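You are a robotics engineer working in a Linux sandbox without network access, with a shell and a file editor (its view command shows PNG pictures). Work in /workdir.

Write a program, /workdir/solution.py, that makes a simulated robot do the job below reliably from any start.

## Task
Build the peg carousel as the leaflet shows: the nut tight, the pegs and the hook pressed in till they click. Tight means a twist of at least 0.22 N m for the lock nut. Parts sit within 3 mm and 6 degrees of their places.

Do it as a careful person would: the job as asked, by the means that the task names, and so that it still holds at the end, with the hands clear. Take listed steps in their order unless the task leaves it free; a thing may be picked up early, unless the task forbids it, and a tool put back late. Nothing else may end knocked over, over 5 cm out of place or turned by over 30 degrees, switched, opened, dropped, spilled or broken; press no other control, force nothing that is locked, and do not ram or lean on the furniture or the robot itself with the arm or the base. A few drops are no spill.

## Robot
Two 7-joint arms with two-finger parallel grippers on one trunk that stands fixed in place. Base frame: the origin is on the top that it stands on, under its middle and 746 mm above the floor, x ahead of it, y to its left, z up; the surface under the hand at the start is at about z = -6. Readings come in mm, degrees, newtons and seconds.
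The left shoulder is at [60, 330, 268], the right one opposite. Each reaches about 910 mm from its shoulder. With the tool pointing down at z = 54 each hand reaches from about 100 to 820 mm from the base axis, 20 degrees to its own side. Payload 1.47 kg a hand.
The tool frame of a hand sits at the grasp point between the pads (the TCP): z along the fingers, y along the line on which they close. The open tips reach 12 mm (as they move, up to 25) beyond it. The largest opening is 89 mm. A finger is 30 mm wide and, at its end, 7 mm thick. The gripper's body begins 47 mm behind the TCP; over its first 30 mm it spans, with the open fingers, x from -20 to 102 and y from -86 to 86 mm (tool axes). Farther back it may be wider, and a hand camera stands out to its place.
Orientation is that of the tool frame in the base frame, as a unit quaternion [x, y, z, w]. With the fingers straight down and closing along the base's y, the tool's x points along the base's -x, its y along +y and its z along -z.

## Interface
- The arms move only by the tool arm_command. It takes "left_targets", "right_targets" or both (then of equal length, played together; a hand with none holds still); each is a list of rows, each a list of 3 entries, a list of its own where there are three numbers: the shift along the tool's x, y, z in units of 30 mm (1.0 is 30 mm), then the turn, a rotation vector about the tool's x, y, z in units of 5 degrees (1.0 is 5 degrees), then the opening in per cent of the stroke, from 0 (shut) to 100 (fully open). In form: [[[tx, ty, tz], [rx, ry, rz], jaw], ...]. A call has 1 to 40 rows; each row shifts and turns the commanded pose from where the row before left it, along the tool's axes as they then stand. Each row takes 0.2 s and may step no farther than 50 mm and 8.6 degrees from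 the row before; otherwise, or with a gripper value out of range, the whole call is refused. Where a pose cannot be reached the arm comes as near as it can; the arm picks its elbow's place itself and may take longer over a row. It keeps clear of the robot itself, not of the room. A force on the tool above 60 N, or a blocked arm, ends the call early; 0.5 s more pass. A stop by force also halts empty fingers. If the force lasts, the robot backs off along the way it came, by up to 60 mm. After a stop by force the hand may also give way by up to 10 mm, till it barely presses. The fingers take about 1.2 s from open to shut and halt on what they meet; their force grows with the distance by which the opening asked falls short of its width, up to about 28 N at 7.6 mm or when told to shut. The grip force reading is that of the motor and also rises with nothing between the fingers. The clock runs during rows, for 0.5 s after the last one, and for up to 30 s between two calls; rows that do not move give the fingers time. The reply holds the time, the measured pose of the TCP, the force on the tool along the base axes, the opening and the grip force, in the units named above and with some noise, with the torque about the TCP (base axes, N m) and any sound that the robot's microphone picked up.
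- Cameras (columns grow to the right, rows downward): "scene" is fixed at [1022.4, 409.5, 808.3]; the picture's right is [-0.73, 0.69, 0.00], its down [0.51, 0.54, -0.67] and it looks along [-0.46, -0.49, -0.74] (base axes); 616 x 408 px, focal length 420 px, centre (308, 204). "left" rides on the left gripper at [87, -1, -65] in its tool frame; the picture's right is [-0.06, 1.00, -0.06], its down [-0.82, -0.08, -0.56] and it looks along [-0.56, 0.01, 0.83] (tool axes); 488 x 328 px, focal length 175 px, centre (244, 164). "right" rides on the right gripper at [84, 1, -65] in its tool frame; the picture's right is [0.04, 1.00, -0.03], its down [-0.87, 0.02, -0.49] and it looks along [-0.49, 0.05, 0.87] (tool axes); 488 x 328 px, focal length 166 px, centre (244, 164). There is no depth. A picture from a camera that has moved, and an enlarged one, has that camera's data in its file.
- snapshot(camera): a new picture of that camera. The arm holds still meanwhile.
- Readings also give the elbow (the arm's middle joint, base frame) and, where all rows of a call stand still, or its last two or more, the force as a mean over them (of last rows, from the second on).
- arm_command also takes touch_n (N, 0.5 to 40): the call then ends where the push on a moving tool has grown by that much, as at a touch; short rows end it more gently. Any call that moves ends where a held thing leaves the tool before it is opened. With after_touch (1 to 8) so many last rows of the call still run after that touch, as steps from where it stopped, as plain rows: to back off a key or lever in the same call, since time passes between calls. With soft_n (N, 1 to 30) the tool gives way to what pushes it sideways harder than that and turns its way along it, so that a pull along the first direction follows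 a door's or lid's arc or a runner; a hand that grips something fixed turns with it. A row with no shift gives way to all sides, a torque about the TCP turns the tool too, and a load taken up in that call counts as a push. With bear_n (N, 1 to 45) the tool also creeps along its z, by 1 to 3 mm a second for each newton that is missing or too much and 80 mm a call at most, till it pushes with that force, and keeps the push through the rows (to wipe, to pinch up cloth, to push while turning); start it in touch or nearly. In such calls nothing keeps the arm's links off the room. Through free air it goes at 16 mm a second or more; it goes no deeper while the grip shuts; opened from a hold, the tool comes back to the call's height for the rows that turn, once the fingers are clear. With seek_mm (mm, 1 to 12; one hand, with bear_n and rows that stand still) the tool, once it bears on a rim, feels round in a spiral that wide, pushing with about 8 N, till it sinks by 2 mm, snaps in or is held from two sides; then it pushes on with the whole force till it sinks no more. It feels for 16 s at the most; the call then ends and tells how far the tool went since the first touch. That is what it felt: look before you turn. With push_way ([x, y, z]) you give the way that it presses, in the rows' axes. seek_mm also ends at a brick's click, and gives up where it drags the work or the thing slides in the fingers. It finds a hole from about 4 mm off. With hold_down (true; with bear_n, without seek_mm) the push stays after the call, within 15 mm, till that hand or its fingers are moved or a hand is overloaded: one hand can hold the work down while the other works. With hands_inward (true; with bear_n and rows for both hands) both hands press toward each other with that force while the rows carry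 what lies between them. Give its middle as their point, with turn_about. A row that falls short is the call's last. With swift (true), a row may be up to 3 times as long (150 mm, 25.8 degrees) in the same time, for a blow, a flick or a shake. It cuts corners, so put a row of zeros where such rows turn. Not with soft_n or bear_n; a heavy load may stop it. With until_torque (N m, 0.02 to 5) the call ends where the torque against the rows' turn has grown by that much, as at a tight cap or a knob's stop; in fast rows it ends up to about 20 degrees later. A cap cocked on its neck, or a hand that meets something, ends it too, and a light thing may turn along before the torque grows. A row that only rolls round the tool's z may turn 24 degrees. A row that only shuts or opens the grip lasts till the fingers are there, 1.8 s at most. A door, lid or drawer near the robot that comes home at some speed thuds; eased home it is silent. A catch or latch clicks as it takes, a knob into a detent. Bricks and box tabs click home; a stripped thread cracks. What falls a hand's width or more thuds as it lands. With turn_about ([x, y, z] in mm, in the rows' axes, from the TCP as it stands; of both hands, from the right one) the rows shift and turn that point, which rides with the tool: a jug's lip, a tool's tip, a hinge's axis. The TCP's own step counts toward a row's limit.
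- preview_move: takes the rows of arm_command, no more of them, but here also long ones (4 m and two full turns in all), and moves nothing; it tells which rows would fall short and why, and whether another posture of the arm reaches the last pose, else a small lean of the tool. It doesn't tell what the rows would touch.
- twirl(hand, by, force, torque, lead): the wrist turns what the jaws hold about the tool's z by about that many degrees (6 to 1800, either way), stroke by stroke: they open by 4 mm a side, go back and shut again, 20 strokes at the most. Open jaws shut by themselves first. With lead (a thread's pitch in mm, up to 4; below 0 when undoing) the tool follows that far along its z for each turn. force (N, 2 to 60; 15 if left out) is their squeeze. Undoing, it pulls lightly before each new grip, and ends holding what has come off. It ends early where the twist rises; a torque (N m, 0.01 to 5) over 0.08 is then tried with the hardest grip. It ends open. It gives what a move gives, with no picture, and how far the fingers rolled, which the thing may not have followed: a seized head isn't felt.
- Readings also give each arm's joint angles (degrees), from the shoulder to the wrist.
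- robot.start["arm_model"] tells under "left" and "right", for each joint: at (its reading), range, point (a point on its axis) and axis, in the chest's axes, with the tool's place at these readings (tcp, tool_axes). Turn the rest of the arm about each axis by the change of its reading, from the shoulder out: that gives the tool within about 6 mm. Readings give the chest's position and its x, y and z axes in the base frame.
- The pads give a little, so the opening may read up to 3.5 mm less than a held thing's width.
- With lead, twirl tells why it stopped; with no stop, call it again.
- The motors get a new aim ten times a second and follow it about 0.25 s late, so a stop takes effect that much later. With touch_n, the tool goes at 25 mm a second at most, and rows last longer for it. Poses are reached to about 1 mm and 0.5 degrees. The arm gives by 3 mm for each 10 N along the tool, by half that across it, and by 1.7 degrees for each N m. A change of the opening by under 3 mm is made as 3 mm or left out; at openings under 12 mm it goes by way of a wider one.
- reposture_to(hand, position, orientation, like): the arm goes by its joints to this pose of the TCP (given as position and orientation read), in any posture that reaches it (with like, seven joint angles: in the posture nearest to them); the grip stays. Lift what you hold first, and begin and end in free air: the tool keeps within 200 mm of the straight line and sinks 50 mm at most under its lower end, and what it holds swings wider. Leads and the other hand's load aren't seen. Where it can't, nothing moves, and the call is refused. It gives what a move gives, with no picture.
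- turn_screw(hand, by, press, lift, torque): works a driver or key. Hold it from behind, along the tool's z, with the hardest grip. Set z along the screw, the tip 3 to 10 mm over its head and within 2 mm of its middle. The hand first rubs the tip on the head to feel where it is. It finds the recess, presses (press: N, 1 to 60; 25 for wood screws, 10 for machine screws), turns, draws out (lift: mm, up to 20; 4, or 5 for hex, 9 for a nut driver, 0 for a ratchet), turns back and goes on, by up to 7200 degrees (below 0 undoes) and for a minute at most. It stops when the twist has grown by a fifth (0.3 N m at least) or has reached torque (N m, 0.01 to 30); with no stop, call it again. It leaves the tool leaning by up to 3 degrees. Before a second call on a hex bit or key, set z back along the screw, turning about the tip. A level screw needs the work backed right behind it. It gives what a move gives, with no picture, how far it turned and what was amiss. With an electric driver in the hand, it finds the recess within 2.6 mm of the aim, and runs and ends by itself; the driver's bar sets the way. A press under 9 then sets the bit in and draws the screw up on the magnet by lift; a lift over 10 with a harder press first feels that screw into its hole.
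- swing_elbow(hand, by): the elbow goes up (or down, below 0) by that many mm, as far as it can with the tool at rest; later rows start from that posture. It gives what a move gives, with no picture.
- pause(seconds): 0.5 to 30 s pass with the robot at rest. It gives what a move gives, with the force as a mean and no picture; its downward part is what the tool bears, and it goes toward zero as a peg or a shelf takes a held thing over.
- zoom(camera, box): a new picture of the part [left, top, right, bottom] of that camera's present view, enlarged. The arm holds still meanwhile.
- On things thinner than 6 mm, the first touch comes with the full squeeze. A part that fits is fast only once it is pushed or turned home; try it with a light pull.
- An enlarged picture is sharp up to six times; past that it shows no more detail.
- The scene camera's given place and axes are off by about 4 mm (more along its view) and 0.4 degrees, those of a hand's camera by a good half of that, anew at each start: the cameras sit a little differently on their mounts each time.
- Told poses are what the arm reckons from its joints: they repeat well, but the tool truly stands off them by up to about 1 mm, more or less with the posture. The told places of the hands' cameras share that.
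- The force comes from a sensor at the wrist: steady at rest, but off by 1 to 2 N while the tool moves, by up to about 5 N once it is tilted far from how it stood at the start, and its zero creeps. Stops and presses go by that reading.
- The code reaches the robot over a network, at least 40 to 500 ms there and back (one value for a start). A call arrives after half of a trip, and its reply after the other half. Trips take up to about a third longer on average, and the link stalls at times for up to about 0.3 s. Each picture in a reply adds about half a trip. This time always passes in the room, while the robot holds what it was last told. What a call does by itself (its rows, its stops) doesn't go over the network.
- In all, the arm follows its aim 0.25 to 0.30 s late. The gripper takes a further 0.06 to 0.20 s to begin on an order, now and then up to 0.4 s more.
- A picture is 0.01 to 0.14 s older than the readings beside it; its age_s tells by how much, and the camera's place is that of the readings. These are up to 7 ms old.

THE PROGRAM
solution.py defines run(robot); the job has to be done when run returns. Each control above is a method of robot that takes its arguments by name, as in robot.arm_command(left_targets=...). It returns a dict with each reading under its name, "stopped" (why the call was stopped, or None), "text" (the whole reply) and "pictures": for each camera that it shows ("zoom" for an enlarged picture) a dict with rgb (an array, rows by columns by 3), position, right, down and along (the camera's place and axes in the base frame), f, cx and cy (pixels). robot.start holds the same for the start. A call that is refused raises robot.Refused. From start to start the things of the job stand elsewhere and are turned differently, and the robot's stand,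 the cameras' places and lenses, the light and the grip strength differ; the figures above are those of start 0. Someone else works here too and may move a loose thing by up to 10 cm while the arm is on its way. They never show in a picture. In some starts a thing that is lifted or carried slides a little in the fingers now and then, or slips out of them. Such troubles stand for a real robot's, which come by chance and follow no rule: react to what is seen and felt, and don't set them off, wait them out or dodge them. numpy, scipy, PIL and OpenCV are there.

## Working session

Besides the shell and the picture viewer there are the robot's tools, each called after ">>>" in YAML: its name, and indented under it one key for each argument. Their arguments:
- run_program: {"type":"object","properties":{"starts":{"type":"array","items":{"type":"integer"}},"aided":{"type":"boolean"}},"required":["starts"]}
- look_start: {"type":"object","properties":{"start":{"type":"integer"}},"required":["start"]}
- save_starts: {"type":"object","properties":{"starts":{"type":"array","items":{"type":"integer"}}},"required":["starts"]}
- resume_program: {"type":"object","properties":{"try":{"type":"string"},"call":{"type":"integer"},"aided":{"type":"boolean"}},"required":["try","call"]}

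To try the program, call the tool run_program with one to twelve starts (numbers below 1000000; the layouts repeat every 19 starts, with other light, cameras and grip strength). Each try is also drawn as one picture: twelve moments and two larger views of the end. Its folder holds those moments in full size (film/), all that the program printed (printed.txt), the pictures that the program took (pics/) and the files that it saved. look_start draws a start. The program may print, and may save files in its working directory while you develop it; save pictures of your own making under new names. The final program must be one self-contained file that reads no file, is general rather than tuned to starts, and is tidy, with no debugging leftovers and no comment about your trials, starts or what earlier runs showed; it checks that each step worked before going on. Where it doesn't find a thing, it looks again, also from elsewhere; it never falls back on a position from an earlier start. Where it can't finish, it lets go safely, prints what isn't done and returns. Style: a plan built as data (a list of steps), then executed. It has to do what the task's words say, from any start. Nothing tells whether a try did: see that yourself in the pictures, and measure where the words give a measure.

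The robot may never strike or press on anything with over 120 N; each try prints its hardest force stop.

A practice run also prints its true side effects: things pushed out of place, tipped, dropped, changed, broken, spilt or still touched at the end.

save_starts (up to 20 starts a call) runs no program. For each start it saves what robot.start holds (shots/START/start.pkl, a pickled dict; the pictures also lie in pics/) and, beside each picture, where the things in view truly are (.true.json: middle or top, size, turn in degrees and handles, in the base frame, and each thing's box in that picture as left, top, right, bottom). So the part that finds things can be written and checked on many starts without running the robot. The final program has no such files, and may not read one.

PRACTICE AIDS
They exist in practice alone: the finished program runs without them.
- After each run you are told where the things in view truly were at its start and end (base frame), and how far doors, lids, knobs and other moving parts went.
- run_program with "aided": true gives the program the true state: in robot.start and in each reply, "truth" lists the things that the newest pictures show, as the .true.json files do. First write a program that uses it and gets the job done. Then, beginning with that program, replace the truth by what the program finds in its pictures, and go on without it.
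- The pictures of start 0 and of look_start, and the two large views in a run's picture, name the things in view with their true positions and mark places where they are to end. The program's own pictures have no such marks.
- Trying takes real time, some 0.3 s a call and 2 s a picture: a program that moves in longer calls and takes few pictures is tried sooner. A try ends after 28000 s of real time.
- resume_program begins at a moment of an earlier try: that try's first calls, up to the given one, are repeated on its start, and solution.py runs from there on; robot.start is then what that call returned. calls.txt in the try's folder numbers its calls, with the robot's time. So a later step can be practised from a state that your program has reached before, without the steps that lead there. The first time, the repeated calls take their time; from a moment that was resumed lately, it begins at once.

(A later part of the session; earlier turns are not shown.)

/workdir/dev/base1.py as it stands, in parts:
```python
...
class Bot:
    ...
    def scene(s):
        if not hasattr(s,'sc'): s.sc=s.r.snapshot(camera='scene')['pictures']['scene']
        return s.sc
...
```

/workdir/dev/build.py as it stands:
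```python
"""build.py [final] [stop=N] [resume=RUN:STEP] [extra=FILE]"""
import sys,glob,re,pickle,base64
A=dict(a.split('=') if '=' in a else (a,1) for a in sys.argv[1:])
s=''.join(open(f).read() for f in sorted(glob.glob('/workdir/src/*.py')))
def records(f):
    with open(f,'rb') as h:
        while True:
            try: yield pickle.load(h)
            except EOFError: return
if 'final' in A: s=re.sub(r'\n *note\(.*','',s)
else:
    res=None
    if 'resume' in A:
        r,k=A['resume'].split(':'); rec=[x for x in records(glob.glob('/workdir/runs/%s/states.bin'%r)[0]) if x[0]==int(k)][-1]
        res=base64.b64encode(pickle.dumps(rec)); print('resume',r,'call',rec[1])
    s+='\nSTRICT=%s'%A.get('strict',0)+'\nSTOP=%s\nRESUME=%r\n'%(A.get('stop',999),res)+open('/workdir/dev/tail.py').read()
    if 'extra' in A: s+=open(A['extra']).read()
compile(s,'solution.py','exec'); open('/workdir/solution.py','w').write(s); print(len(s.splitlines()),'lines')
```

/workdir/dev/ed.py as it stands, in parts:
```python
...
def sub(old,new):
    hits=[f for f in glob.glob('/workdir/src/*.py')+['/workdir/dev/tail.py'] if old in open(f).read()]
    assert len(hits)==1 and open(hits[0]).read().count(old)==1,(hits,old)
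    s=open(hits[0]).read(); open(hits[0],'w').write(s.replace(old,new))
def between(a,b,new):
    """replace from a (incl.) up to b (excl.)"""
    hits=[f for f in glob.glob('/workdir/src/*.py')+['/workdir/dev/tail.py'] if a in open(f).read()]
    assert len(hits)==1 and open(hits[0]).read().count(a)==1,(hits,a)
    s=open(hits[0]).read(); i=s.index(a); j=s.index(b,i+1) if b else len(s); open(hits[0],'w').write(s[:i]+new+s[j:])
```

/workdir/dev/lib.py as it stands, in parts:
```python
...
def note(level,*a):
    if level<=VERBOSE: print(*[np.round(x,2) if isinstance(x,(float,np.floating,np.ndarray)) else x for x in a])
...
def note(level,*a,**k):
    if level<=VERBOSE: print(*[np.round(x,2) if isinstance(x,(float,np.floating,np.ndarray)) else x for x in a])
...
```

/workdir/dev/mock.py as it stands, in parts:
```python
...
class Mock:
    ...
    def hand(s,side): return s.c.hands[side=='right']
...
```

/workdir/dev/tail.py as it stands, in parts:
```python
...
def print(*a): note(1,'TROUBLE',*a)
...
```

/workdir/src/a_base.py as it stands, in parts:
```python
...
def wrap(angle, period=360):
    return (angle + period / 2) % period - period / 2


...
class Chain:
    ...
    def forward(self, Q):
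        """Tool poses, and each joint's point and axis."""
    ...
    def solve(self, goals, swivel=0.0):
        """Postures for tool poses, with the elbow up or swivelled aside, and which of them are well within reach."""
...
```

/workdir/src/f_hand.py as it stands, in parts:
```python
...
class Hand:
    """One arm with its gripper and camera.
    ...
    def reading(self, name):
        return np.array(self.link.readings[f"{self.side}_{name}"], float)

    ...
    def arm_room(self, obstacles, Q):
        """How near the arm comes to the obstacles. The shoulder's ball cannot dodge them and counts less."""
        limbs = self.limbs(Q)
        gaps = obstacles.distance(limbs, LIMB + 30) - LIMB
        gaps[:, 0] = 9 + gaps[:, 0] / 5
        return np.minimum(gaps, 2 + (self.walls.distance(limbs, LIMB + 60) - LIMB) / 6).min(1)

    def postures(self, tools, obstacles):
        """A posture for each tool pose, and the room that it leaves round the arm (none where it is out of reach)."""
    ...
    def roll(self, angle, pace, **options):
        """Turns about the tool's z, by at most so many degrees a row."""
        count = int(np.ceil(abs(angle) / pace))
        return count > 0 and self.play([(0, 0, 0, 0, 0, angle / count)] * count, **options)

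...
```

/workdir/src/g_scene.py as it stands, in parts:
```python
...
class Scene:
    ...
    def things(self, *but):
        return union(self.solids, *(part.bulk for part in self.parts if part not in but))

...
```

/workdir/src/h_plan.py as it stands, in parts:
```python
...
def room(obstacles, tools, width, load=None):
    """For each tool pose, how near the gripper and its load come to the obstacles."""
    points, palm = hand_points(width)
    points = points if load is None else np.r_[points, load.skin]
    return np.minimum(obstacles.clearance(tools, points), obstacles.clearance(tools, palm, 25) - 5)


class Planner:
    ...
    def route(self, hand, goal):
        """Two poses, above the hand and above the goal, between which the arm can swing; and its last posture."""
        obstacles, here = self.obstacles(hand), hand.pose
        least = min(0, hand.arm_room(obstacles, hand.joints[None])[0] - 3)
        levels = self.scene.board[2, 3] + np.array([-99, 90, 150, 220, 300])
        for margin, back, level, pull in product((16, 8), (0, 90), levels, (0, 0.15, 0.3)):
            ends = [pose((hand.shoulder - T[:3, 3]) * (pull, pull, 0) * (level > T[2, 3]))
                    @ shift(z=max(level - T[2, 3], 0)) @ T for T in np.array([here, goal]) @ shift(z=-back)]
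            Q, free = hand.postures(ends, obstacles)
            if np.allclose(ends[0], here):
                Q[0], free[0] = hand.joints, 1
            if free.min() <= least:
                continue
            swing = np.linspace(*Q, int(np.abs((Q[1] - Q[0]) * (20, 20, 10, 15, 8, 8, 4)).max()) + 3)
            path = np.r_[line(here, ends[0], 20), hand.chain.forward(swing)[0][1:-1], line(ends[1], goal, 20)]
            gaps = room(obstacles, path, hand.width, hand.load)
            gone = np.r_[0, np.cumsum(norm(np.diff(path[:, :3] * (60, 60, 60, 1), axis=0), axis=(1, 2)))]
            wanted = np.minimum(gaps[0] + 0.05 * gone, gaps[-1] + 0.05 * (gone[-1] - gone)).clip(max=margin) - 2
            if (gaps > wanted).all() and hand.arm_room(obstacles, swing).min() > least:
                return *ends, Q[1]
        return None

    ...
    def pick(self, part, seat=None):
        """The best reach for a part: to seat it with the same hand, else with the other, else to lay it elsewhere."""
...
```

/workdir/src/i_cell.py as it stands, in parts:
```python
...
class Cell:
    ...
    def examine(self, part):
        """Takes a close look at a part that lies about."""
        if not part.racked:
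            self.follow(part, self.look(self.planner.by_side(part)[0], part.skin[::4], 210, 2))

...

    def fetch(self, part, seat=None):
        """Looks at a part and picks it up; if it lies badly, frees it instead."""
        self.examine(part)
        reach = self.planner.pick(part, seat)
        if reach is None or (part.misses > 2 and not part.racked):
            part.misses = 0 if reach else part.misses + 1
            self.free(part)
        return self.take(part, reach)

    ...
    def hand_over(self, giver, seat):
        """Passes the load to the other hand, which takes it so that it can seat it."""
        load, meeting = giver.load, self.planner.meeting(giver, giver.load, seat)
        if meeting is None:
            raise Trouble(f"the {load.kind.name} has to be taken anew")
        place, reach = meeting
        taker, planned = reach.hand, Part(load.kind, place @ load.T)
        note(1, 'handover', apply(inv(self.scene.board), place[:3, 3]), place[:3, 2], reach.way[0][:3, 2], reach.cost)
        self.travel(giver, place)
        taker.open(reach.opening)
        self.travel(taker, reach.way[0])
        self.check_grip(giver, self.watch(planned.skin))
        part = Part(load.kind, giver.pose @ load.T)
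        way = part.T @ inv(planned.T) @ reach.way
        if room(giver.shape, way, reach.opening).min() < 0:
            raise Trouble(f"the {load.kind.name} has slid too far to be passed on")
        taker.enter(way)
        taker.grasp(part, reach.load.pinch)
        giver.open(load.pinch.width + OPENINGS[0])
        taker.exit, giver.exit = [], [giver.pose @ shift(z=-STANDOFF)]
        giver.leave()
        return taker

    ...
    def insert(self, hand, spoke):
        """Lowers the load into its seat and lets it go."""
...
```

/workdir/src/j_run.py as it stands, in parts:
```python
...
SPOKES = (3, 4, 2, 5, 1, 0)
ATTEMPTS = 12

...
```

```bash
cd /workdir && awk '$2>=535 && $2<=760' runs/029_start106/log.txt | grep -vE "arm_co|repost|refit arm|try |found|^ *[0-9]+ +[0-9]+ *$" | sed -E "s/  +/ /g" | cut -c1-190; awk '$2>=960 && $2<=972' runs/029_start106/log.txt | sed -E "s/  +/ /g; s/F \[[^]]*\] Tz [-0-9.]* //" | cut -c1-190
```

```text
1534 535 refit yellow peg 0.96 226 [-0.35 -0.63 -0.10 0.11 -0.42 113.4] #178
1540 535 rake yellow peg left False [106.3 150.8 37.7 106.3 150.8 -42.3 141.3 150.8 -42.3]
1589 560 refit yellow peg 0.84 476 [-12.2 8.60 8.12 -4.55 -9.45 -8.08] #179
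1589 560 survey ((np.float64(12.156539193625349), np.float64(292.15653919362535)), array([ 11.56563072, 240. ])) #180
1590 560 TROUBLE set in yellow peg 6: the yellow peg had to be raked out first
1599 564 refit yellow peg 0.98 228 [-0.14 -0.48 -0.88 2.20 4.74 139.6] #181
1600 564 rake yellow peg left False [211.6 144.4 45.2 211.6 144.4 -34.8 176.6 144.4 -34.8]
1639 588 refit red peg 0.95 118 [0.48 -0.31 0.00 0.00 0.00 0.01] #182
1639 588 refit red peg 0.84 246 [0.29 -0.01 0.00 0.00 0.00 150.1] #183
1640 588 refit red peg 0.95 90 [0.72 -0.13 0.00 0.00 0.00 0.02] #184
1640 588 refit yellow peg 0.26 485 [6.72 2.26 -4.97 -9.03 -0.47 99.1] #185
1640 588 survey ((np.float64(23.580792086907877), np.float64(303.5807920869079)), array([ 4.43868346, 240. ])) #186
1642 588 TROUBLE set in yellow peg 6: the yellow peg had to be raked out first
1649 592 refit yellow peg 0.98 203 [-0.25 -0.58 -0.05 -0.89 0.51 -178.7] #187
1650 592 rake yellow peg left False [191.7 147.7 45.2 191.7 147.7 -34.8 156.7 147.7 -34.8]
1682 610 refit red peg 0.81 219 [-0.14 -0.21 0.00 0.00 -0.00 90.0] #188
1683 610 refit yellow peg 0.49 431 [7.15 3.40 -11.0 -7.90 -7.21 120.0] #189
1683 610 survey ((np.float64(-2.3058336589137127), np.float64(277.6941663410863)), array([ 7.65057803, 240. ])) #190
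1684 610 TROUBLE set in yellow peg 6: the yellow peg had to be raked out first
1691 614 refit yellow peg 0.98 252 [-0.42 -0.01 -7.11 -0.24 0.01 -0.85] #191
1692 614 take yellow peg [118.6 157.2 -64.9] left cost 5.44 w 66 82 tilt 8.32 2 1 truth [-0.74 -0.29 -0.65]
1695 617 refit yellow peg 0.97 120 [0.20 0.05 -0.17 0.12 0.17 90.0] #192
1701 620 TROUBLE set in yellow peg 6: the left arm was stopped: stopped in row 1 (left hand): the held thing left the tool; the commanded pose is now the measured one
1715 627 refit yellow peg 0.53 242 [-1.47 2.47 -14.2 0.29 0.48 109.4] #193
1717 627 take yellow peg [103.9 156.8 -64.0] left cost 7.83 w 66 82 tilt 6.78 2 1 truth [-2.91 -6.93 -1.62]
1721 630 refit yellow peg 0.95 118 [0.11 0.79 -6.41 -0.04 0.26 0.03] #194
1721 630 TROUBLE set in yellow peg 6: the yellow peg has been moved
1730 635 refit yellow peg 0.98 246 [0.08 -0.83 -0.11 0.02 -0.15 0.87] #195
1732 635 rake yellow peg left False [151.5 154.1 45.2 151.5 154.1 -34.8 116.5 154.1 -34.8]
1763 655 refit yellow peg 0.26 552 [0.41 5.13 -0.84 -2.22 3.35 29.4] #196
1763 655 survey ((np.float64(-42.52889868299529), np.float64(237.4711013170047)), array([ 17.13013055, 240. ])) #197
1764 655 TROUBLE set in yellow peg 6: the yellow peg had to be raked out first
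1773 659 refit yellow peg 0.98 251 [-0.10 -0.86 0.15 -0.75 0.18 -0.38] #198
1775 659 rake yellow peg left False [122.9 155.6 45.2 122.9 155.6 -34.8 87.9 155.6 -34.8]
1807 680 refit yellow peg 0.49 502 [8.68 3.14 -12.4 2.62 -1.95 81.5] #199
1807 680 survey ((np.float64(-71.09745992201772), np.float64(208.90254007798228)), array([ 15.6229842, 240. ])) #200
1808 680 TROUBLE set in yellow peg 6: the yellow peg had to be raked out first
1817 684 refit yellow peg 0.98 254 [-0.45 -1.18 -6.94 -2.53 -0.89 -5.85] #201
1818 684 take yellow peg [48.9 162.9 -65.4] right cost 7.93 w 66 82 tilt 8.24 2 1 truth [-0.66 -0.70 -0.22]
1824 689 refit yellow peg 0.98 117 [0.65 0.02 0.24 -0.01 0.16 0.02] #202
1835 694 TROUBLE set in yellow peg 6: the fingers shut to 20 mm on the yellow peg, not 66 mm
1846 701 refit yellow peg 0.57 249 [-2.26 -0.37 -12.0 11.9 5.57 17.5] #203
1847 701 take yellow peg [37.6 158.2 -62.8] left cost 6.02 w 66 82 tilt 6.93 2 1 truth [-2.72 -5.56 -2.79]
1850 704 refit yellow peg 0.87 130 [0.56 -0.48 -6.03 -0.16 -0.77 30.1] #204
1850 704 TROUBLE set in yellow peg 6: the yellow peg has been moved
1858 709 refit yellow peg 0.98 245 [-1.56 1.42 -0.37 -10.5 -7.48 -4.27] #205
1871 709 rake yellow peg right False [76.3 155.9 45.2 76.3 155.9 -34.8 41.3 155.9 -34.8]
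1922 734 refit yellow peg 0.26 559 [1.29 8.86 -3.49 -5.14 0.06 30.6] #206
1922 734 survey ((np.float64(-108.72231098951987), np.float64(171.27768901048012)), array([ 18.8545305, 240. ])) #207
1924 734 TROUBLE set in yellow peg 6: the yellow peg had to be raked out first
1930 738 refit yellow peg 0.97 217 [2.23 -1.42 -0.23 -2.20 -0.64 44.2] #208
1931 738 take yellow peg [2.33 161.0 -66.6] left cost 8.25 w 66 82 tilt 8.33 2 1 truth [-0.22 -0.82 1.04]
1935 741 refit yellow peg 0.97 117 [0.22 0.12 0.20 0.04 -0.11 30.0] #209
1946 745 TROUBLE set in yellow peg 6: the yellow peg has to be taken anew
1977 758 refit yellow peg 0.98 241 [-0.95 -1.25 -2.00 -11.1 -2.86 30.8] #210
1978 758 take yellow peg [-130.5 98.5 -52.7] right cost 2.27 w 8 24 tilt 7.25 2 1 truth [-0.62 -0.46 -0.93]
2388 960 arm_co r 1 [472.2 153.2 170.7] w 35.80 J [48, 35, 1, 76, -1, 67, 2] 
2388 961 refit red peg 1.00 71 [-0.79 -0.11 -0.00 0.00 -0.00 30.0] #312
2389 962 arm_co r 1 [472.3 153.2 170.7] w 35.80 J [48, 35, 1, 76, -1, 67, 2] 
2390 963 arm_co r 1 [472.2 153.2 170.7] w 35.80 J [48, 35, 1, 76, -1, 67, 2] 
2390 964 arm_co r 1 [472.2 153.2 170.7] w 35.80 J [48, 35, 1, 76, -1, 67, 2] 
2391 965 arm_co r 1 [472.2 153.2 170.7] w 35.80 J [48, 35, 1, 76, -1, 67, 2] 
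2392 966 arm_co r 2 {'touch_n': 5} [472.3 153.2 167.2] w 35.80 J [48, 35, 1, 77, -1, 67, 2] 
2392 967 arm_co r 2 {'touch_n': 5} [472.3 153.3 167.6] w 35.80 J [48, 35, 1, 77, -1, 67, 2] 
2392 967 
2392 967 TROUBLE set in red peg 4: the right arm falls short
2395 967 take red peg [296.5 103.3 -21.0] right cost 1.87 w 20 36 tilt 0.00 2 1 truth [-0.86 -0.82 -0.63]
2397 968 split [48.2 35.6 1.90 77.2 -1.30 67.2 2.80] [49.6 36.0 -0.00 76.2 -0.04 67.9 32.4] [472.0 153.3 167.6] [473.4 154.0 168.8] [473.9 154.8 170.0]
2397 969 split [48.2 35.6 1.90 77.2 -1.30 67.2 2.80] [48.9 35.8 0.95 76.7 -0.67 67.5 17.6] [472.0 153.3 167.6] [473.2 153.7 168.3] [473.4 154.0 168.8]
2397 970 split [48.2 35.6 1.90 77.2 -1.30 67.2 2.80] [48.5 35.7 1.42 76.9 -0.99 67.4 10.2] [472.0 153.3 167.6] [473.0 153.5 168.0] [473.2 153.7 168.3]
2397 970 
2397 970 TROUBLE set in red peg 4: reposture_to was refused: it found no way there; nothing moved
2400 970 take red peg [200.9 10.8 -21.0] right cost 1.80 w 20 36 tilt 0.00 2 1 truth [-0.74 -1.00 -0.63]
2403 971 arm_co r 3 [410.5 80.9 222.3] w 35.80 J [47, 13, 2, 100, 0, 65, 2] 
2405 972 repost r 0 [470.2 -13.7 221.1] w 35.80 J [40, 9, -2, 106, 0, 64, 5] 
```

```bash
cd /workdir && export OMP_NUM_THREADS=1 OPENBLAS_NUM_THREADS=1 && awk '$2>=948 && $2<=960' runs/029_start106/log.txt | grep -v refit | sed -E "s/  +/ /g; s/F \[[^]]*\] Tz [-0-9.]* //" | cut -c1-190; grep -h -B7 -E "falls short|no way there|no free way" runs/027_*/log.txt runs/029_start116/log.txt | grep -v refit | sed -E "s/  +/ /g; s/F \[[^]]*\] Tz [-0-9.]* //" | cut -c1-170
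```

```text
2367 948 arm_co l 5 {'bear_n': 9} [400.0 -194.3 108.5] w 19.50 J [56, 36, 0, 86, 0, 56, 76] 
2367 948 sought 0.42 [0.70 -1.78]
2371 949 arm_co l 1 [400.0 -194.1 108.3] w 28.20 J [56, 36, 0, 86, 0, 56, 76] 
2374 950 arm_co l 3 {'touch_n': 14} [400.3 -190.9 184.9] w 28.20 J [56, 31, 1, 81, 0, 66, 76] 
2375 951 arm_co l 1 {'touch_n': 14} [398.7 -193.0 192.4] w 28.20 J [56, 31, 1, 80, 0, 68, 76] 
2376 953 hub 0.88 1274 [0.04 -0.61 0.00 -0.00 -0.00 0.39]
2376 953 ==== STEP 27 set in red peg 4 t 1688.00
2379 953 take red peg [297.3 103.4 -21.0] right cost 1.99 w 20 36 tilt 0.00 2 1 truth [-0.93 -1.61 -0.63]
2382 954 repost l 0 [566.0 137.3 334.9] w 28.20 J [4, 12, 1, 91, 37, 83, 76] 
2384 955 repost r 0 [412.2 83.0 222.1] w 28.20 J [48, 14, 1, 100, 0, 65, 2] 
2385 956 arm_co r 3 [472.0 153.1 170.3] w 28.20 J [48, 35, 1, 76, -1, 67, 3] 
2386 957 arm_co r 1 [472.2 153.2 170.7] w 28.20 J [48, 35, 1, 76, -1, 67, 3] 
2386 958 arm_co r 1 [472.2 153.2 170.7] w 28.20 J [48, 35, 1, 76, -1, 67, 3] 
2387 959 arm_co r 1 [472.2 153.2 170.7] w 28.20 J [48, 35, 1, 76, -1, 67, 3] 
2388 960 arm_co r 1 [472.2 153.2 170.7] w 35.80 J [48, 35, 1, 76, -1, 67, 2] 
 935 452 arm_co r 1 [676.7 145.3 131.8] w 8.10 J [50, 49, -12, 75, -58, 27, 39] 
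 936 453 arm_co l 1 [625.8 296.0 323.0] w 35.60 J [-11, 28, 0, 68, 34, 98, 66] 
 938 454 split [-11.5 28.4 0.10 68.7 34.7 98.4 66.9] [14.3 21.7 3.26 99.5 56.0 66.2 36.5] [625.8 295.9 323.1] [619.2 134.1 282.9] [562.9 1.88 232.2]
 938 455 split [-11.5 28.4 0.10 68.7 34.7 98.4 66.9] [1.42 25.1 1.68 84.1 45.4 82.3 51.7] [625.8 295.9 323.1] [629.3 212.8 303.5] [619.2 134.1 282.9]
 939 456 repost l 0 [629.7 212.4 303.4] w 35.60 J [-7, 27, 4, 76, 38, 89, 59] 
 940 457 split [-7.20 27.0 4.10 76.1 38.5 89.9 59.9] [1.42 25.1 1.68 84.1 45.4 82.3 51.7] [629.7 212.3 303.5] [625.9 172.1 293.3] [619.2 134.1 282.9]
 940 457 
 940 457 TROUBLE set in yellow peg 2: reposture_to was refused: it found no way there; nothing moved
--
2121 891 arm_co r 1 [567.0 -142.1 330.4] w 0.00 J [4, 12, 0, 91, 38, 83, 75] 
2122 892 arm_co l 1 [574.0 457.0 330.4] w 46.00 J [-28, 31, 1, 62, 29, 110, 55] 
2124 893 repost l 0 [345.4 111.1 159.7] w 46.00 J [42, -8, 4, 137, -18, 62, 130] 
2125 894 arm_co l 4 [469.3 16.0 146.2] w 46.00 J [41, 20, 3, 103, -20, 67, 128] 
2129 894 
2129 894 TROUBLE straighten arm 1: the right arm has no free way
--
2142 899 repost l 0 [345.6 110.4 160.2] w 46.00 J [46, -8, 1, 137, -19, 62, -48] 
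2144 900 arm_co l 4 [469.8 17.2 146.3] w 46.00 J [43, 20, 0, 103, -19, 66, -52] 
2146 900 
2146 900 TROUBLE straighten arm 1: the right arm has no free way
--
1938 782 arm_co r 2 [392.5 -213.4 154.9] w 8.10 J [22, -17, 0, 147, -6, 49, -92] 
1942 783 repost r 0 [553.8 -295.9 154.4] w 8.10 J [-26, 49, 5, 86, 56, 109, -9] 
1943 784 arm_co r 1 [553.2 -295.2 134.4] w 8.10 J [-26, 51, 5, 86, 55, 108, -11] 
1946 785 repost l 0 [345.7 -104.0 214.6] w 36.00 J [71, 8, 2, 118, -56, 63, 132] 
1948 786 arm_co l 6 [457.0 -272.0 205.8] w 36.00 J [69, 48, 1, 62, -52, 70, 114] 
1949 787 arm_co l 1 [456.9 -272.0 206.1] w 36.00 J [69, 47, 0, 62, -52, 70, 114] 
1949 787 
1949 787 TROUBLE set in red peg 1: the left arm falls short
--
2196 919 arm_co r 1 [569.5 -154.4 320.5] w 0.00 J [3, 12, 0, 92, 37, 83, 74] 
2197 920 arm_co l 1 [564.9 444.3 325.8] w 46.10 J [-28, 26, 2, 69, 29, 107, 54] 
2200 921 repost l 0 [530.4 3.70 138.5] w 46.10 J [40, 37, 0, 78, -12, 80, -35] 
2204 921 
2204 921 TROUBLE straighten arm 1: the right arm has no free way
--
1450 645 arm_co r 1 [608.9 -345.5 333.4] w 35.70 J [-16, 27, 0, 67, 33, 102, 63] 
1453 646 arm_co r 1 [608.5 -346.2 371.1] w 35.70 J [-17, 29, 0, 58, 34, 108, 67] 
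1454 647 split [-17.5 29.7 0.70 58.6 34.0 108.8 67.5] [6.69 9.57 1.66 101.1 65.6 82.3 42.4] [608.6 -346.5 370.9] [595.5 -177.3 378.0] [539.0 -44.8 371.8]
1454 648 split [-17.5 29.7 0.70 58.6 34.0 108.8 67.5] [-5.41 19.6 1.18 79.9 49.8 95.6 54.9] [608.6 -346.5 370.9] [608.6 -258.7 375.1] [595.5 -177.3 378.0]
1455 649 repost r 0 [608.9 -258.8 376.4] w 35.70 J [-11, 24, 0, 69, 42, 102, 61] 
1456 650 split [-11.3 24.6 0.70 69.2 42.1 102.1 61.3] [-5.41 19.6 1.18 79.9 49.8 95.6 54.9] [609.0 -259.1 376.2] [603.9 -217.0 377.4] [595.5 -177.3 378.0]
1456 650 
1456 650 TROUBLE set in red peg 3: reposture_to was refused: it found no way there; nothing moved
--
1749 733 arm_co r 4 [597.1 -67.8 221.5] w 19.50 J [-2, 43, 9, 77, 59, 94, 142] 
1749 734 split [-2.40 43.7 9.00 77.4 59.2 94.8 142.4] [48.4 58.4 0.85 33.6 5.45 74.4 -24.9] [597.0 -67.5 221.6] [583.7 75.8 176.5] [540.3 251.9 221.5]
1752 735 repost r 0 [583.6 75.6 176.3] w 19.50 J [22, 50, 6, 56, 30, 83, 59] 
1753 736 split [22.0 50.7 6.90 56.3 30.9 83.6 59.0] [48.4 58.4 0.85 33.6 5.45 74.4 -24.9] [583.5 75.9 176.4] [573.1 158.3 186.3] [540.3 251.9 221.5]
1755 737 repost r 0 [573.5 158.2 186.5] w 19.50 J [34, 54, 4, 44, 17, 78, 17] 
1755 738 split [34.9 54.6 4.40 44.9 17.7 78.9 17.1] [48.4 58.4 0.85 33.6 5.45 74.4 -24.9] [573.4 158.5 186.6] [561.0 203.6 200.7] [540.3 251.9 221.5]
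1755 738 
1755 738 TROUBLE set in red peg 6: reposture_to was refused: it found no way there; nothing moved
```

```bash
cd /workdir && export OMP_NUM_THREADS=1 OPENBLAS_NUM_THREADS=1 && python - <<'E'
import sys; sys.path.insert(0,'dev')
from ed import *
between('''    def solve(self, goals, swivel=0.0):''','''        return Q, (norm(error, axis=1) < 0.003)''','''    def solve(self, goals, swivel=0.0):
        """Postures for tool poses, with the elbow up or swivelled aside, and which of them are well within reach."""
        goals = np.reshape(goals, (-1, 4, 4))
        if len(goals) == 0:
            return np.zeros((0, 7)), np.zeros(0, bool)
        wrist = goals[:, :3, 3] - self.WRIST * goals[:, :3, 2] - self.points[0]
        Q = np.tile(np.radians([0, 10, 0, 80, 0, 70, 0]), (len(goals), 1))
        Q[:, 0] = np.arctan2(wrist[:, 1], wrist[:, 0]) * self.axes[0, 2]
        rest = self.forward(Q)[0][:, :3, :3].transpose(0, 2, 1) @ goals[:, :3, :3]
        Q[:, 6] = np.arctan2(rest[:, 1, 0] - rest[:, 0, 1], rest[:, 0, 0] + rest[:, 1, 1])
        Q[:, 6] *= np.sign(self.axes[6] @ self.tool[:3, 2])
        return self.descend(Q, goals, swivel, 22)

    def follow(self, joints, goals):
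        """The postures in which straight moves from one posture to these tool poses end."""
        return self.descend(np.tile(joints, (len(goals), 1)), np.asarray(goals), 0, 0)[0]

    def descend(self, Q, goals, swivel, easing):
        """Steps postures toward tool poses; so many of the first steps also ease the elbow toward its swivel."""
        for i in range(30):
            T, points, axes = self.forward(Q)
            spin = Rotation.from_matrix(goals[:, :3, :3] @ T[:, :3, :3].transpose(0, 2, 1)).as_rotvec()
            error = np.c_[(goals[:, :3, 3] - T[:, :3, 3]) / 300, spin]
            J = np.concatenate([np.cross(axes, T[:, None, :3, 3] - points) / 300, axes], 2)
            ease = ((0, 0, swivel, 0, 0, 0, 0) - Q) * (0, 0, 0.3, 0, 0.05, 0, 0) * (i < easing)
            left = error - np.einsum("njk,nj->nk", J, ease)
            step = ease + (J @ np.linalg.solve(J.transpose(0, 2, 1) @ J + 2e-3 * np.eye(6), left[..., None]))[..., 0]
            Q += step / np.maximum(1, np.abs(step).max(1) / 0.3)[:, None]
            Q[:, 6] = wrap(Q[:, 6], 2 * np.pi)
            Q[:, :6] = np.clip(Q[:, :6], self.low[:6] + np.radians([8, 8, 8, 25, 8, 8]), self.high[:6] - np.radians(8))
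''')
E
sed -n 108,150p src/a_base.py; cat dev/ed.py; cat dev/mock.py | head -90
```

```text
            points[:, j], axes[:, j] = R @ self.points[j] + t, R @ self.axes[j]
            a = (Q[:, j] - self.zero[j])[:, None, None]
            R = R @ (np.eye(3) + np.sin(a) * K + (1 - np.cos(a)) * (K @ K))
            t = points[:, j] - R @ self.points[j]
        T[:, :3, :3], T[:, :3, 3] = R, t
        return T @ self.tool, points, axes

    def solve(self, goals, swivel=0.0):
        """Postures for tool poses, with the elbow up or swivelled aside, and which of them are well within reach."""
        goals = np.reshape(goals, (-1, 4, 4))
        if len(goals) == 0:
            return np.zeros((0, 7)), np.zeros(0, bool)
        wrist = goals[:, :3, 3] - self.WRIST * goals[:, :3, 2] - self.points[0]
        Q = np.tile(np.radians([0, 10, 0, 80, 0, 70, 0]), (len(goals), 1))
        Q[:, 0] = np.arctan2(wrist[:, 1], wrist[:, 0]) * self.axes[0, 2]
        rest = self.forward(Q)[0][:, :3, :3].transpose(0, 2, 1) @ goals[:, :3, :3]
        Q[:, 6] = np.arctan2(rest[:, 1, 0] - rest[:, 0, 1], rest[:, 0, 0] + rest[:, 1, 1])
        Q[:, 6] *= np.sign(self.axes[6] @ self.tool[:3, 2])
        return self.descend(Q, goals, swivel, 22)

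    def follow(self, joints, goals):
        """The postures in which straight moves from one posture to these tool poses end."""
        return self.descend(np.tile(joints, (len(goals), 1)), np.asarray(goals), 0, 0)[0]

    def descend(self, Q, goals, swivel, easing):
        """Steps postures toward tool poses; so many of the first steps also ease the elbow toward its swivel."""
        for i in range(30):
            T, points, axes = self.forward(Q)
            spin = Rotation.from_matrix(goals[:, :3, :3] @ T[:, :3, :3].transpose(0, 2, 1)).as_rotvec()
            error = np.c_[(goals[:, :3, 3] - T[:, :3, 3]) / 300, spin]
            J = np.concatenate([np.cross(axes, T[:, None, :3, 3] - points) / 300, axes], 2)
            ease = ((0, 0, swivel, 0, 0, 0, 0) - Q) * (0, 0, 0.3, 0, 0.05, 0, 0) * (i < easing)
            left = error - np.einsum("njk,nj->nk", J, ease)
            step = ease + (J @ np.linalg.solve(J.transpose(0, 2, 1) @ J + 2e-3 * np.eye(6), left[..., None]))[..., 0]
            Q += step / np.maximum(1, np.abs(step).max(1) / 0.3)[:, None]
            Q[:, 6] = wrap(Q[:, 6], 2 * np.pi)
            Q[:, :6] = np.clip(Q[:, :6], self.low[:6] + np.radians([8, 8, 8, 25, 8, 8]), self.high[:6] - np.radians(8))
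        return Q, (norm(error, axis=1) < 0.003) & (np.abs(Q[:, 6]) < self.high[6] - np.radians(15))
import glob
def sub(old,new):
    hits=[f for f in glob.glob('/workdir/src/*.py')+['/workdir/dev/tail.py'] if old in open(f).read()]
    assert len(hits)==1 and open(hits[0]).read().count(old)==1,(hits,old)
    s=open(hits[0]).read(); open(hits[0],'w').write(s.replace(old,new))
def between(a,b,new):
    """replace from a (incl.) up to b (excl.)"""
    hits=[f for f in glob.glob('/workdir/src/*.py')+['/workdir/dev/tail.py'] if a in open(f).read()]
    assert len(hits)==1 and open(hits[0]).read().count(a)==1,(hits,a)
    s=open(hits[0]).read(); i=s.index(a); j=s.index(b,i+1) if b else len(s); open(hits[0],'w').write(s[:i]+new+s[j:])
"""kinematic mock: perception always agrees, no contacts"""
import lib
from lib import *
class Mock:
    class Refused(Exception): pass
    def __init__(s,c): s.c=c; s.n=0; c.link.robot=s
    def out(s,**k): s.n+=1; return dict(s.c.link.readings,**{'stopped':None,'heard':None,**k})
    def hand(s,side): return s.c.hands[side=='right']
    def set(s,h,T,Q=None):
        if Q is None:
            Q,ok=h.chain.solve(T); Q=Q[0]
        s.c.link.readings.update({h.side+'_position':T[:3,3],h.side+'_orientation':Rotation.from_matrix(T[:3,:3]).as_quat(),h.side+'_joint angles':np.degrees(Q)})
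    def arm_command(s,left_targets=None,right_targets=None,**k):
        h=s.c.hands[left_targets is None]; T=read_pose(s.c.link.readings,h.side); rows=left_targets or right_targets
        assert len(rows)<=40
        for t,r,j in rows: T=T@twist(np.r_[np.array(t)*30,np.array(r)*5]); assert 0<=j<=100
        s.set(h,T); w=h.side+'_gripper_width'
        if j>0: s.c.link.readings[w]=j*.888
        elif not h.load: s.c.link.readings[w]=getattr(h,'want',0)
        return s.out(heard='snap' if k.get('touch_n',0)>20 else None)
    def reposture_to(s,hand,position,orientation,like):
        s.set(s.hand(hand),pose(position,Rotation.from_quat(orientation).as_matrix()),np.radians(like)); return s.out()
    def pause(s,**k): return s.out()
_g=Hand.grasp
def grasp(self,part,pinch,*a): self.want=pinch.width; _g(self,part,pinch,*a); self.want=0
Hand.grasp=grasp
Hand.photograph=lambda self,*a,**k: self.view(self.pose)
Scene.refit=lambda self,part,*a,**k: part.T
Scene.inspect=lambda *a: None
Cell.survey=lambda *a: None
_r=Cell.rake
def rake(self,part,hand,way,reach):
    _p=Cell.put_down; Cell.put_down=lambda *a: None
    try: _r(self,part,hand,way,reach)
    finally: Cell.put_down=_p
    d=(way[4]-way[3])[:3,3]; part.T=pose(d*(1-5/norm(d)))@part.T
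Cell.rake=rake
def tighten(self): self.planner.screwing(); self.scene.built[NUT,0].T=self.scene.hub@shift(z=NUT_HOME); self.stand_clear()
PLAN[:]=[Step(p.name,tighten) if p.action is Cell.tighten else p for p in PLAN]
def latest(st,step=3):
    rs=[r for r in sorted(glob.glob('/workdir/runs/*_start*/states.bin')) if int(r.split('_start')[1].split('/')[0])%19==st and any(x[0]==step for x in records(r))]
    return rs[-1].split('/')[-2] if rs else None
if __name__=='__main__':
  for a in sys.argv[1:] or map(str,range(19)):
    run=a if '_' in a else latest(int(a))
    if not run: continue
    c=state(run,3) if '_' in a else fresh(int(a)); m=Mock(c); c.expected=20
    if a=='6': q=max((q for q in c.scene.loose if q.kind is RED and not q.racked),key=lambda q:q.middle[1]); q.T=c.scene.board@shift(242,-42,-50)@turn(z=202)@turn(y=87)
    out=[]; t0=time.time(); lib.print=lambda t: out.append(t.replace('set in ','').replace('the ','').replace(' peg',''))
    if os.environ.get('V'): lib.VERBOSE=1; lib.print=print
    for step in PLAN[3:]:
        b=lib._dumps((c,c.link.readings),False)
        try: ok=attempt(c,step)
        except KeyError: continue
        if not ok:
            kind=step.arguments[0] if step.arguments else None; c0=lib._loads(b,c.link)[0]
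            out.append('FAIL '+str([apply(inv(c.scene.board),q.middle).round().tolist() for q in c0.scene.loose if q.kind is kind])); open('/workdir/tmp/fail%s_%d.bin'%(a,PLAN.index(step)),'wb').write(b)
            if sum('FAIL' in o for o in out)>2: break
    print(run,'%.0fs'%(time.time()-t0),m.n,' | '.join(dict.fromkeys(out)),flush=True)
```

```bash
cd /workdir && export OMP_NUM_THREADS=1 OPENBLAS_NUM_THREADS=1 && python - <<'E'
import sys; sys.path.insert(0,'dev')
from ed import *
sub('''            Q, free = hand.postures(ends, obstacles)
            if np.allclose''','''            Q, free = hand.postures(ends, obstacles)
            Q[:1] = hand.chain.follow(hand.joints, ends[:1])
            if np.allclose''')
sub('''            if (gaps > wanted).all() and hand.arm_room(obstacles, swing).min() > least:
''','''            if (gaps > wanted).all() and hand.arm_room(obstacles, np.r_[swing, hand.chain.follow(Q[1], [goal])]).min() > least:
''')
sub('''        if room(giver.shape, way, reach.opening).min() < 0:
''','''        if (room(giver.shape, way, reach.opening).min() < 0
                or taker.arm_room(self.scene.things(), taker.chain.follow(taker.joints, way)).min() < 1):
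''')
sub('''        """Looks at a part and picks it up; if it lies badly, frees it instead."""
        self.examine(part)
        reach = self.planner.pick(part, seat)
''','''        """Looks at a part and picks it up, after many misses with any grip; if it lies badly, frees it instead."""
        self.examine(part)
        reach = self.planner.pick(part, seat if part.misses < 4 else None)
''')
sub("def fetch(self, part, seat=None):","def fetch(self, part, seat):")
sub("ATTEMPTS = 12","ATTEMPTS = 20")
E
grep -n "fetch(" src/*.py; sed -i 's/Q,ok=h.chain.solve(T); Q=Q\[0\]/Q=h.chain.follow(h.joints,[T])[0]/' dev/mock.py; nproc; cd dev; ls -d ../runs/02[79]_* | xargs -n1 basename | timeout 560 xargs -P 4 -n 1 python mock.py 2>&1 | cut -c1-420
```

```text
src/i_cell.py:262:    def fetch(self, part, seat):
src/i_cell.py:401:        hand = self.fetch(self.planner.easiest(wanted), seat)
1
027_start58 131s 535 arm 5: arm has to be taken anew | yellow 1: yellow has to be taken anew | red 2: red has to be taken anew
027_start71 136s 517 arm 6: arm has to be taken anew | yellow 2: yellow has to be taken anew | red 2: red has to be taken anew
027_start59 136s 487 red 1: red has to be taken anew | red 6: a hook lay in way of red | red 6: red has to be taken anew
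027_start83 129s 459 red 6: a hook lay in way of red | red 6: red has to be taken anew
027_start86 130s 458 yellow 6: a hook lay in way of yellow | yellow 6: yellow has to be taken anew | red 2: red has to be taken anew
027_start75 155s 498 yellow 6: a red lay in way of yellow | red 1: red has to be taken anew | red 2: right arm has no free way
027_start92 116s 467 
027_start88 142s 486 yellow 5: a hook lay in way of yellow | yellow 5: yellow has to be taken anew
027_start93 162s 504 free what lies under rack: yellow had to be raked out first | yellow 1: yellow has to be taken anew
029_start102 91s 390 set hook on: no hook is to be seen | FAIL [] | press hook in: (Kind(name='hook', colour='blue', count=1, shape=<lib.Shape object at 0x7f38287618d0>, bulk=<lib.Shape object at 0x7f38287618d0>, anchor=(0, 0, 12), stances=[array([[1., 0., 0., 0.],
       [0., 1., 0., 0.],
       [0., 0., 1., 0.],
       [0., 0., 0., 1.]]), array([[ 1.  ,  0.  ,  0.  ,  0.  ],
       [ 0.  ,  0.1 , -0.99,  0.  ],
       [ 0.  ,  0.99,  0.1 ,  0.  ],
       [ 0.  ,  0.  ,  0.  ,  1.  ]]), array([[-1.  , -0.  ,  0.  ,  0.  ],
       [ 0.  , -0.1 , -0.99,  0.  ],
       [ 0.  , -0.99,  0.1 ,  0.  ],
       [ 0.  ,  0.  ,  0.  ,  1.  ]]), array([[ 1.  ,  0.  ,  0.  ,  0.  ],
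       [ 0.  , -0.14, -0.99,  0.  ],
       [ 0.  ,  0.99, -0.14,  0.  ],
       [ 0.  ,  0.  ,  0.  ,  1.  ]]), array([[-1.  , -0.  ,  0.  ,  0.  ],
       [-0.  ,  0.14, -0.99,  0.  ],
       [ 0.  , -0.99, -0.14,  0.  ],
       [ 0.  ,  0.  ,  0.  ,  1.  ]])], homes=[], pinches=[Pinch(frame=array([[-1.,  0.,  0.,  0.],
       [ 0.,  1.,  0.,  0.],
       [-0.,  0., -1., 50.],
       [ 0.,  0.,  0.,  1.]]), width=6, is_round=False, cost=0), Pinch(frame=array([[-0., -1.,  0.,  0.],
       [-1.,  0.,  0.,  0.],
       [-0.,  0., -1., 11.],
       [ 0.,  0.,  0.,  1.]]), width=18, is_round=True, cost=0), Pinch(frame=array([[-0., -1.,  0.,  0.],
       [-1.,  0.,  0.,  0.],
       [-0.,  0., -1., 57.],
       [ 0.,  0.,  0.,  1.]]), width=46, is_round=False, cost=2)], spins=range(0, 360, 180), entry=10, bed=<lib.Shape object at 0x7f3828761630>, lean=30), 0)
```

```bash
cd /workdir/dev && export OMP_NUM_THREADS=1 OPENBLAS_NUM_THREADS=1 && timeout 570 python mock.py 027_start63 029_start101 029_start106 029_start110 029_start111 029_start113 029_start114 029_start116 029_start117 029_start118 2>&1 | grep "^02" | cut -c1-420
```

```text
027_start63 387s 479 free what lies under rack: fingers cannot get at red | FAIL [] | red 1: red has to be taken anew | red 6: fingers cannot get at red | FAIL [[258.0, -37.0, -37.0]] | press in red 6: (Kind(name='red', colour='red', count=6, shape=<lib.Shape object at 0x7f50dbbd1780>, bulk=<lib.Shape object at 0x7f50dbbd16a0>, anchor=(0, 0, -12), stances=[array([[ 0.24, -0.04,  0.97,  0.  ],
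029_start101 159s 538 arm 6: arm had to be raked out first | free what lies under rack: a yellow lay in way of red | free what lies under rack: red had to be raked out first | red 1: red has to be taken anew
```

```bash
cd /workdir && export OMP_NUM_THREADS=1 OPENBLAS_NUM_THREADS=1 && cat > dev/x_crack.py <<'E'

def _wrench(self, torque, zero):
    felt = []
    for k in range(26):
        self.roll(2, 2); felt.append(self.reading("torque")[2] - zero)
        if self.link.readings.get('heard'): note(0, 'heard', k, self.link.readings['heard'])
    builtins.print(' '.join('%d' % (100 * v) for v in felt))
    return 1
Hand.wrench = _wrench
E
python dev/build.py stop=12 extra=dev/x_crack.py; cd dev; nohup python mock.py 029_start106 029_start110 029_start111 029_start113 029_start114 029_start116 029_start117 029_start118 > ../tmp/mock.out 2>&1 &
```

```text
2278 lines
```

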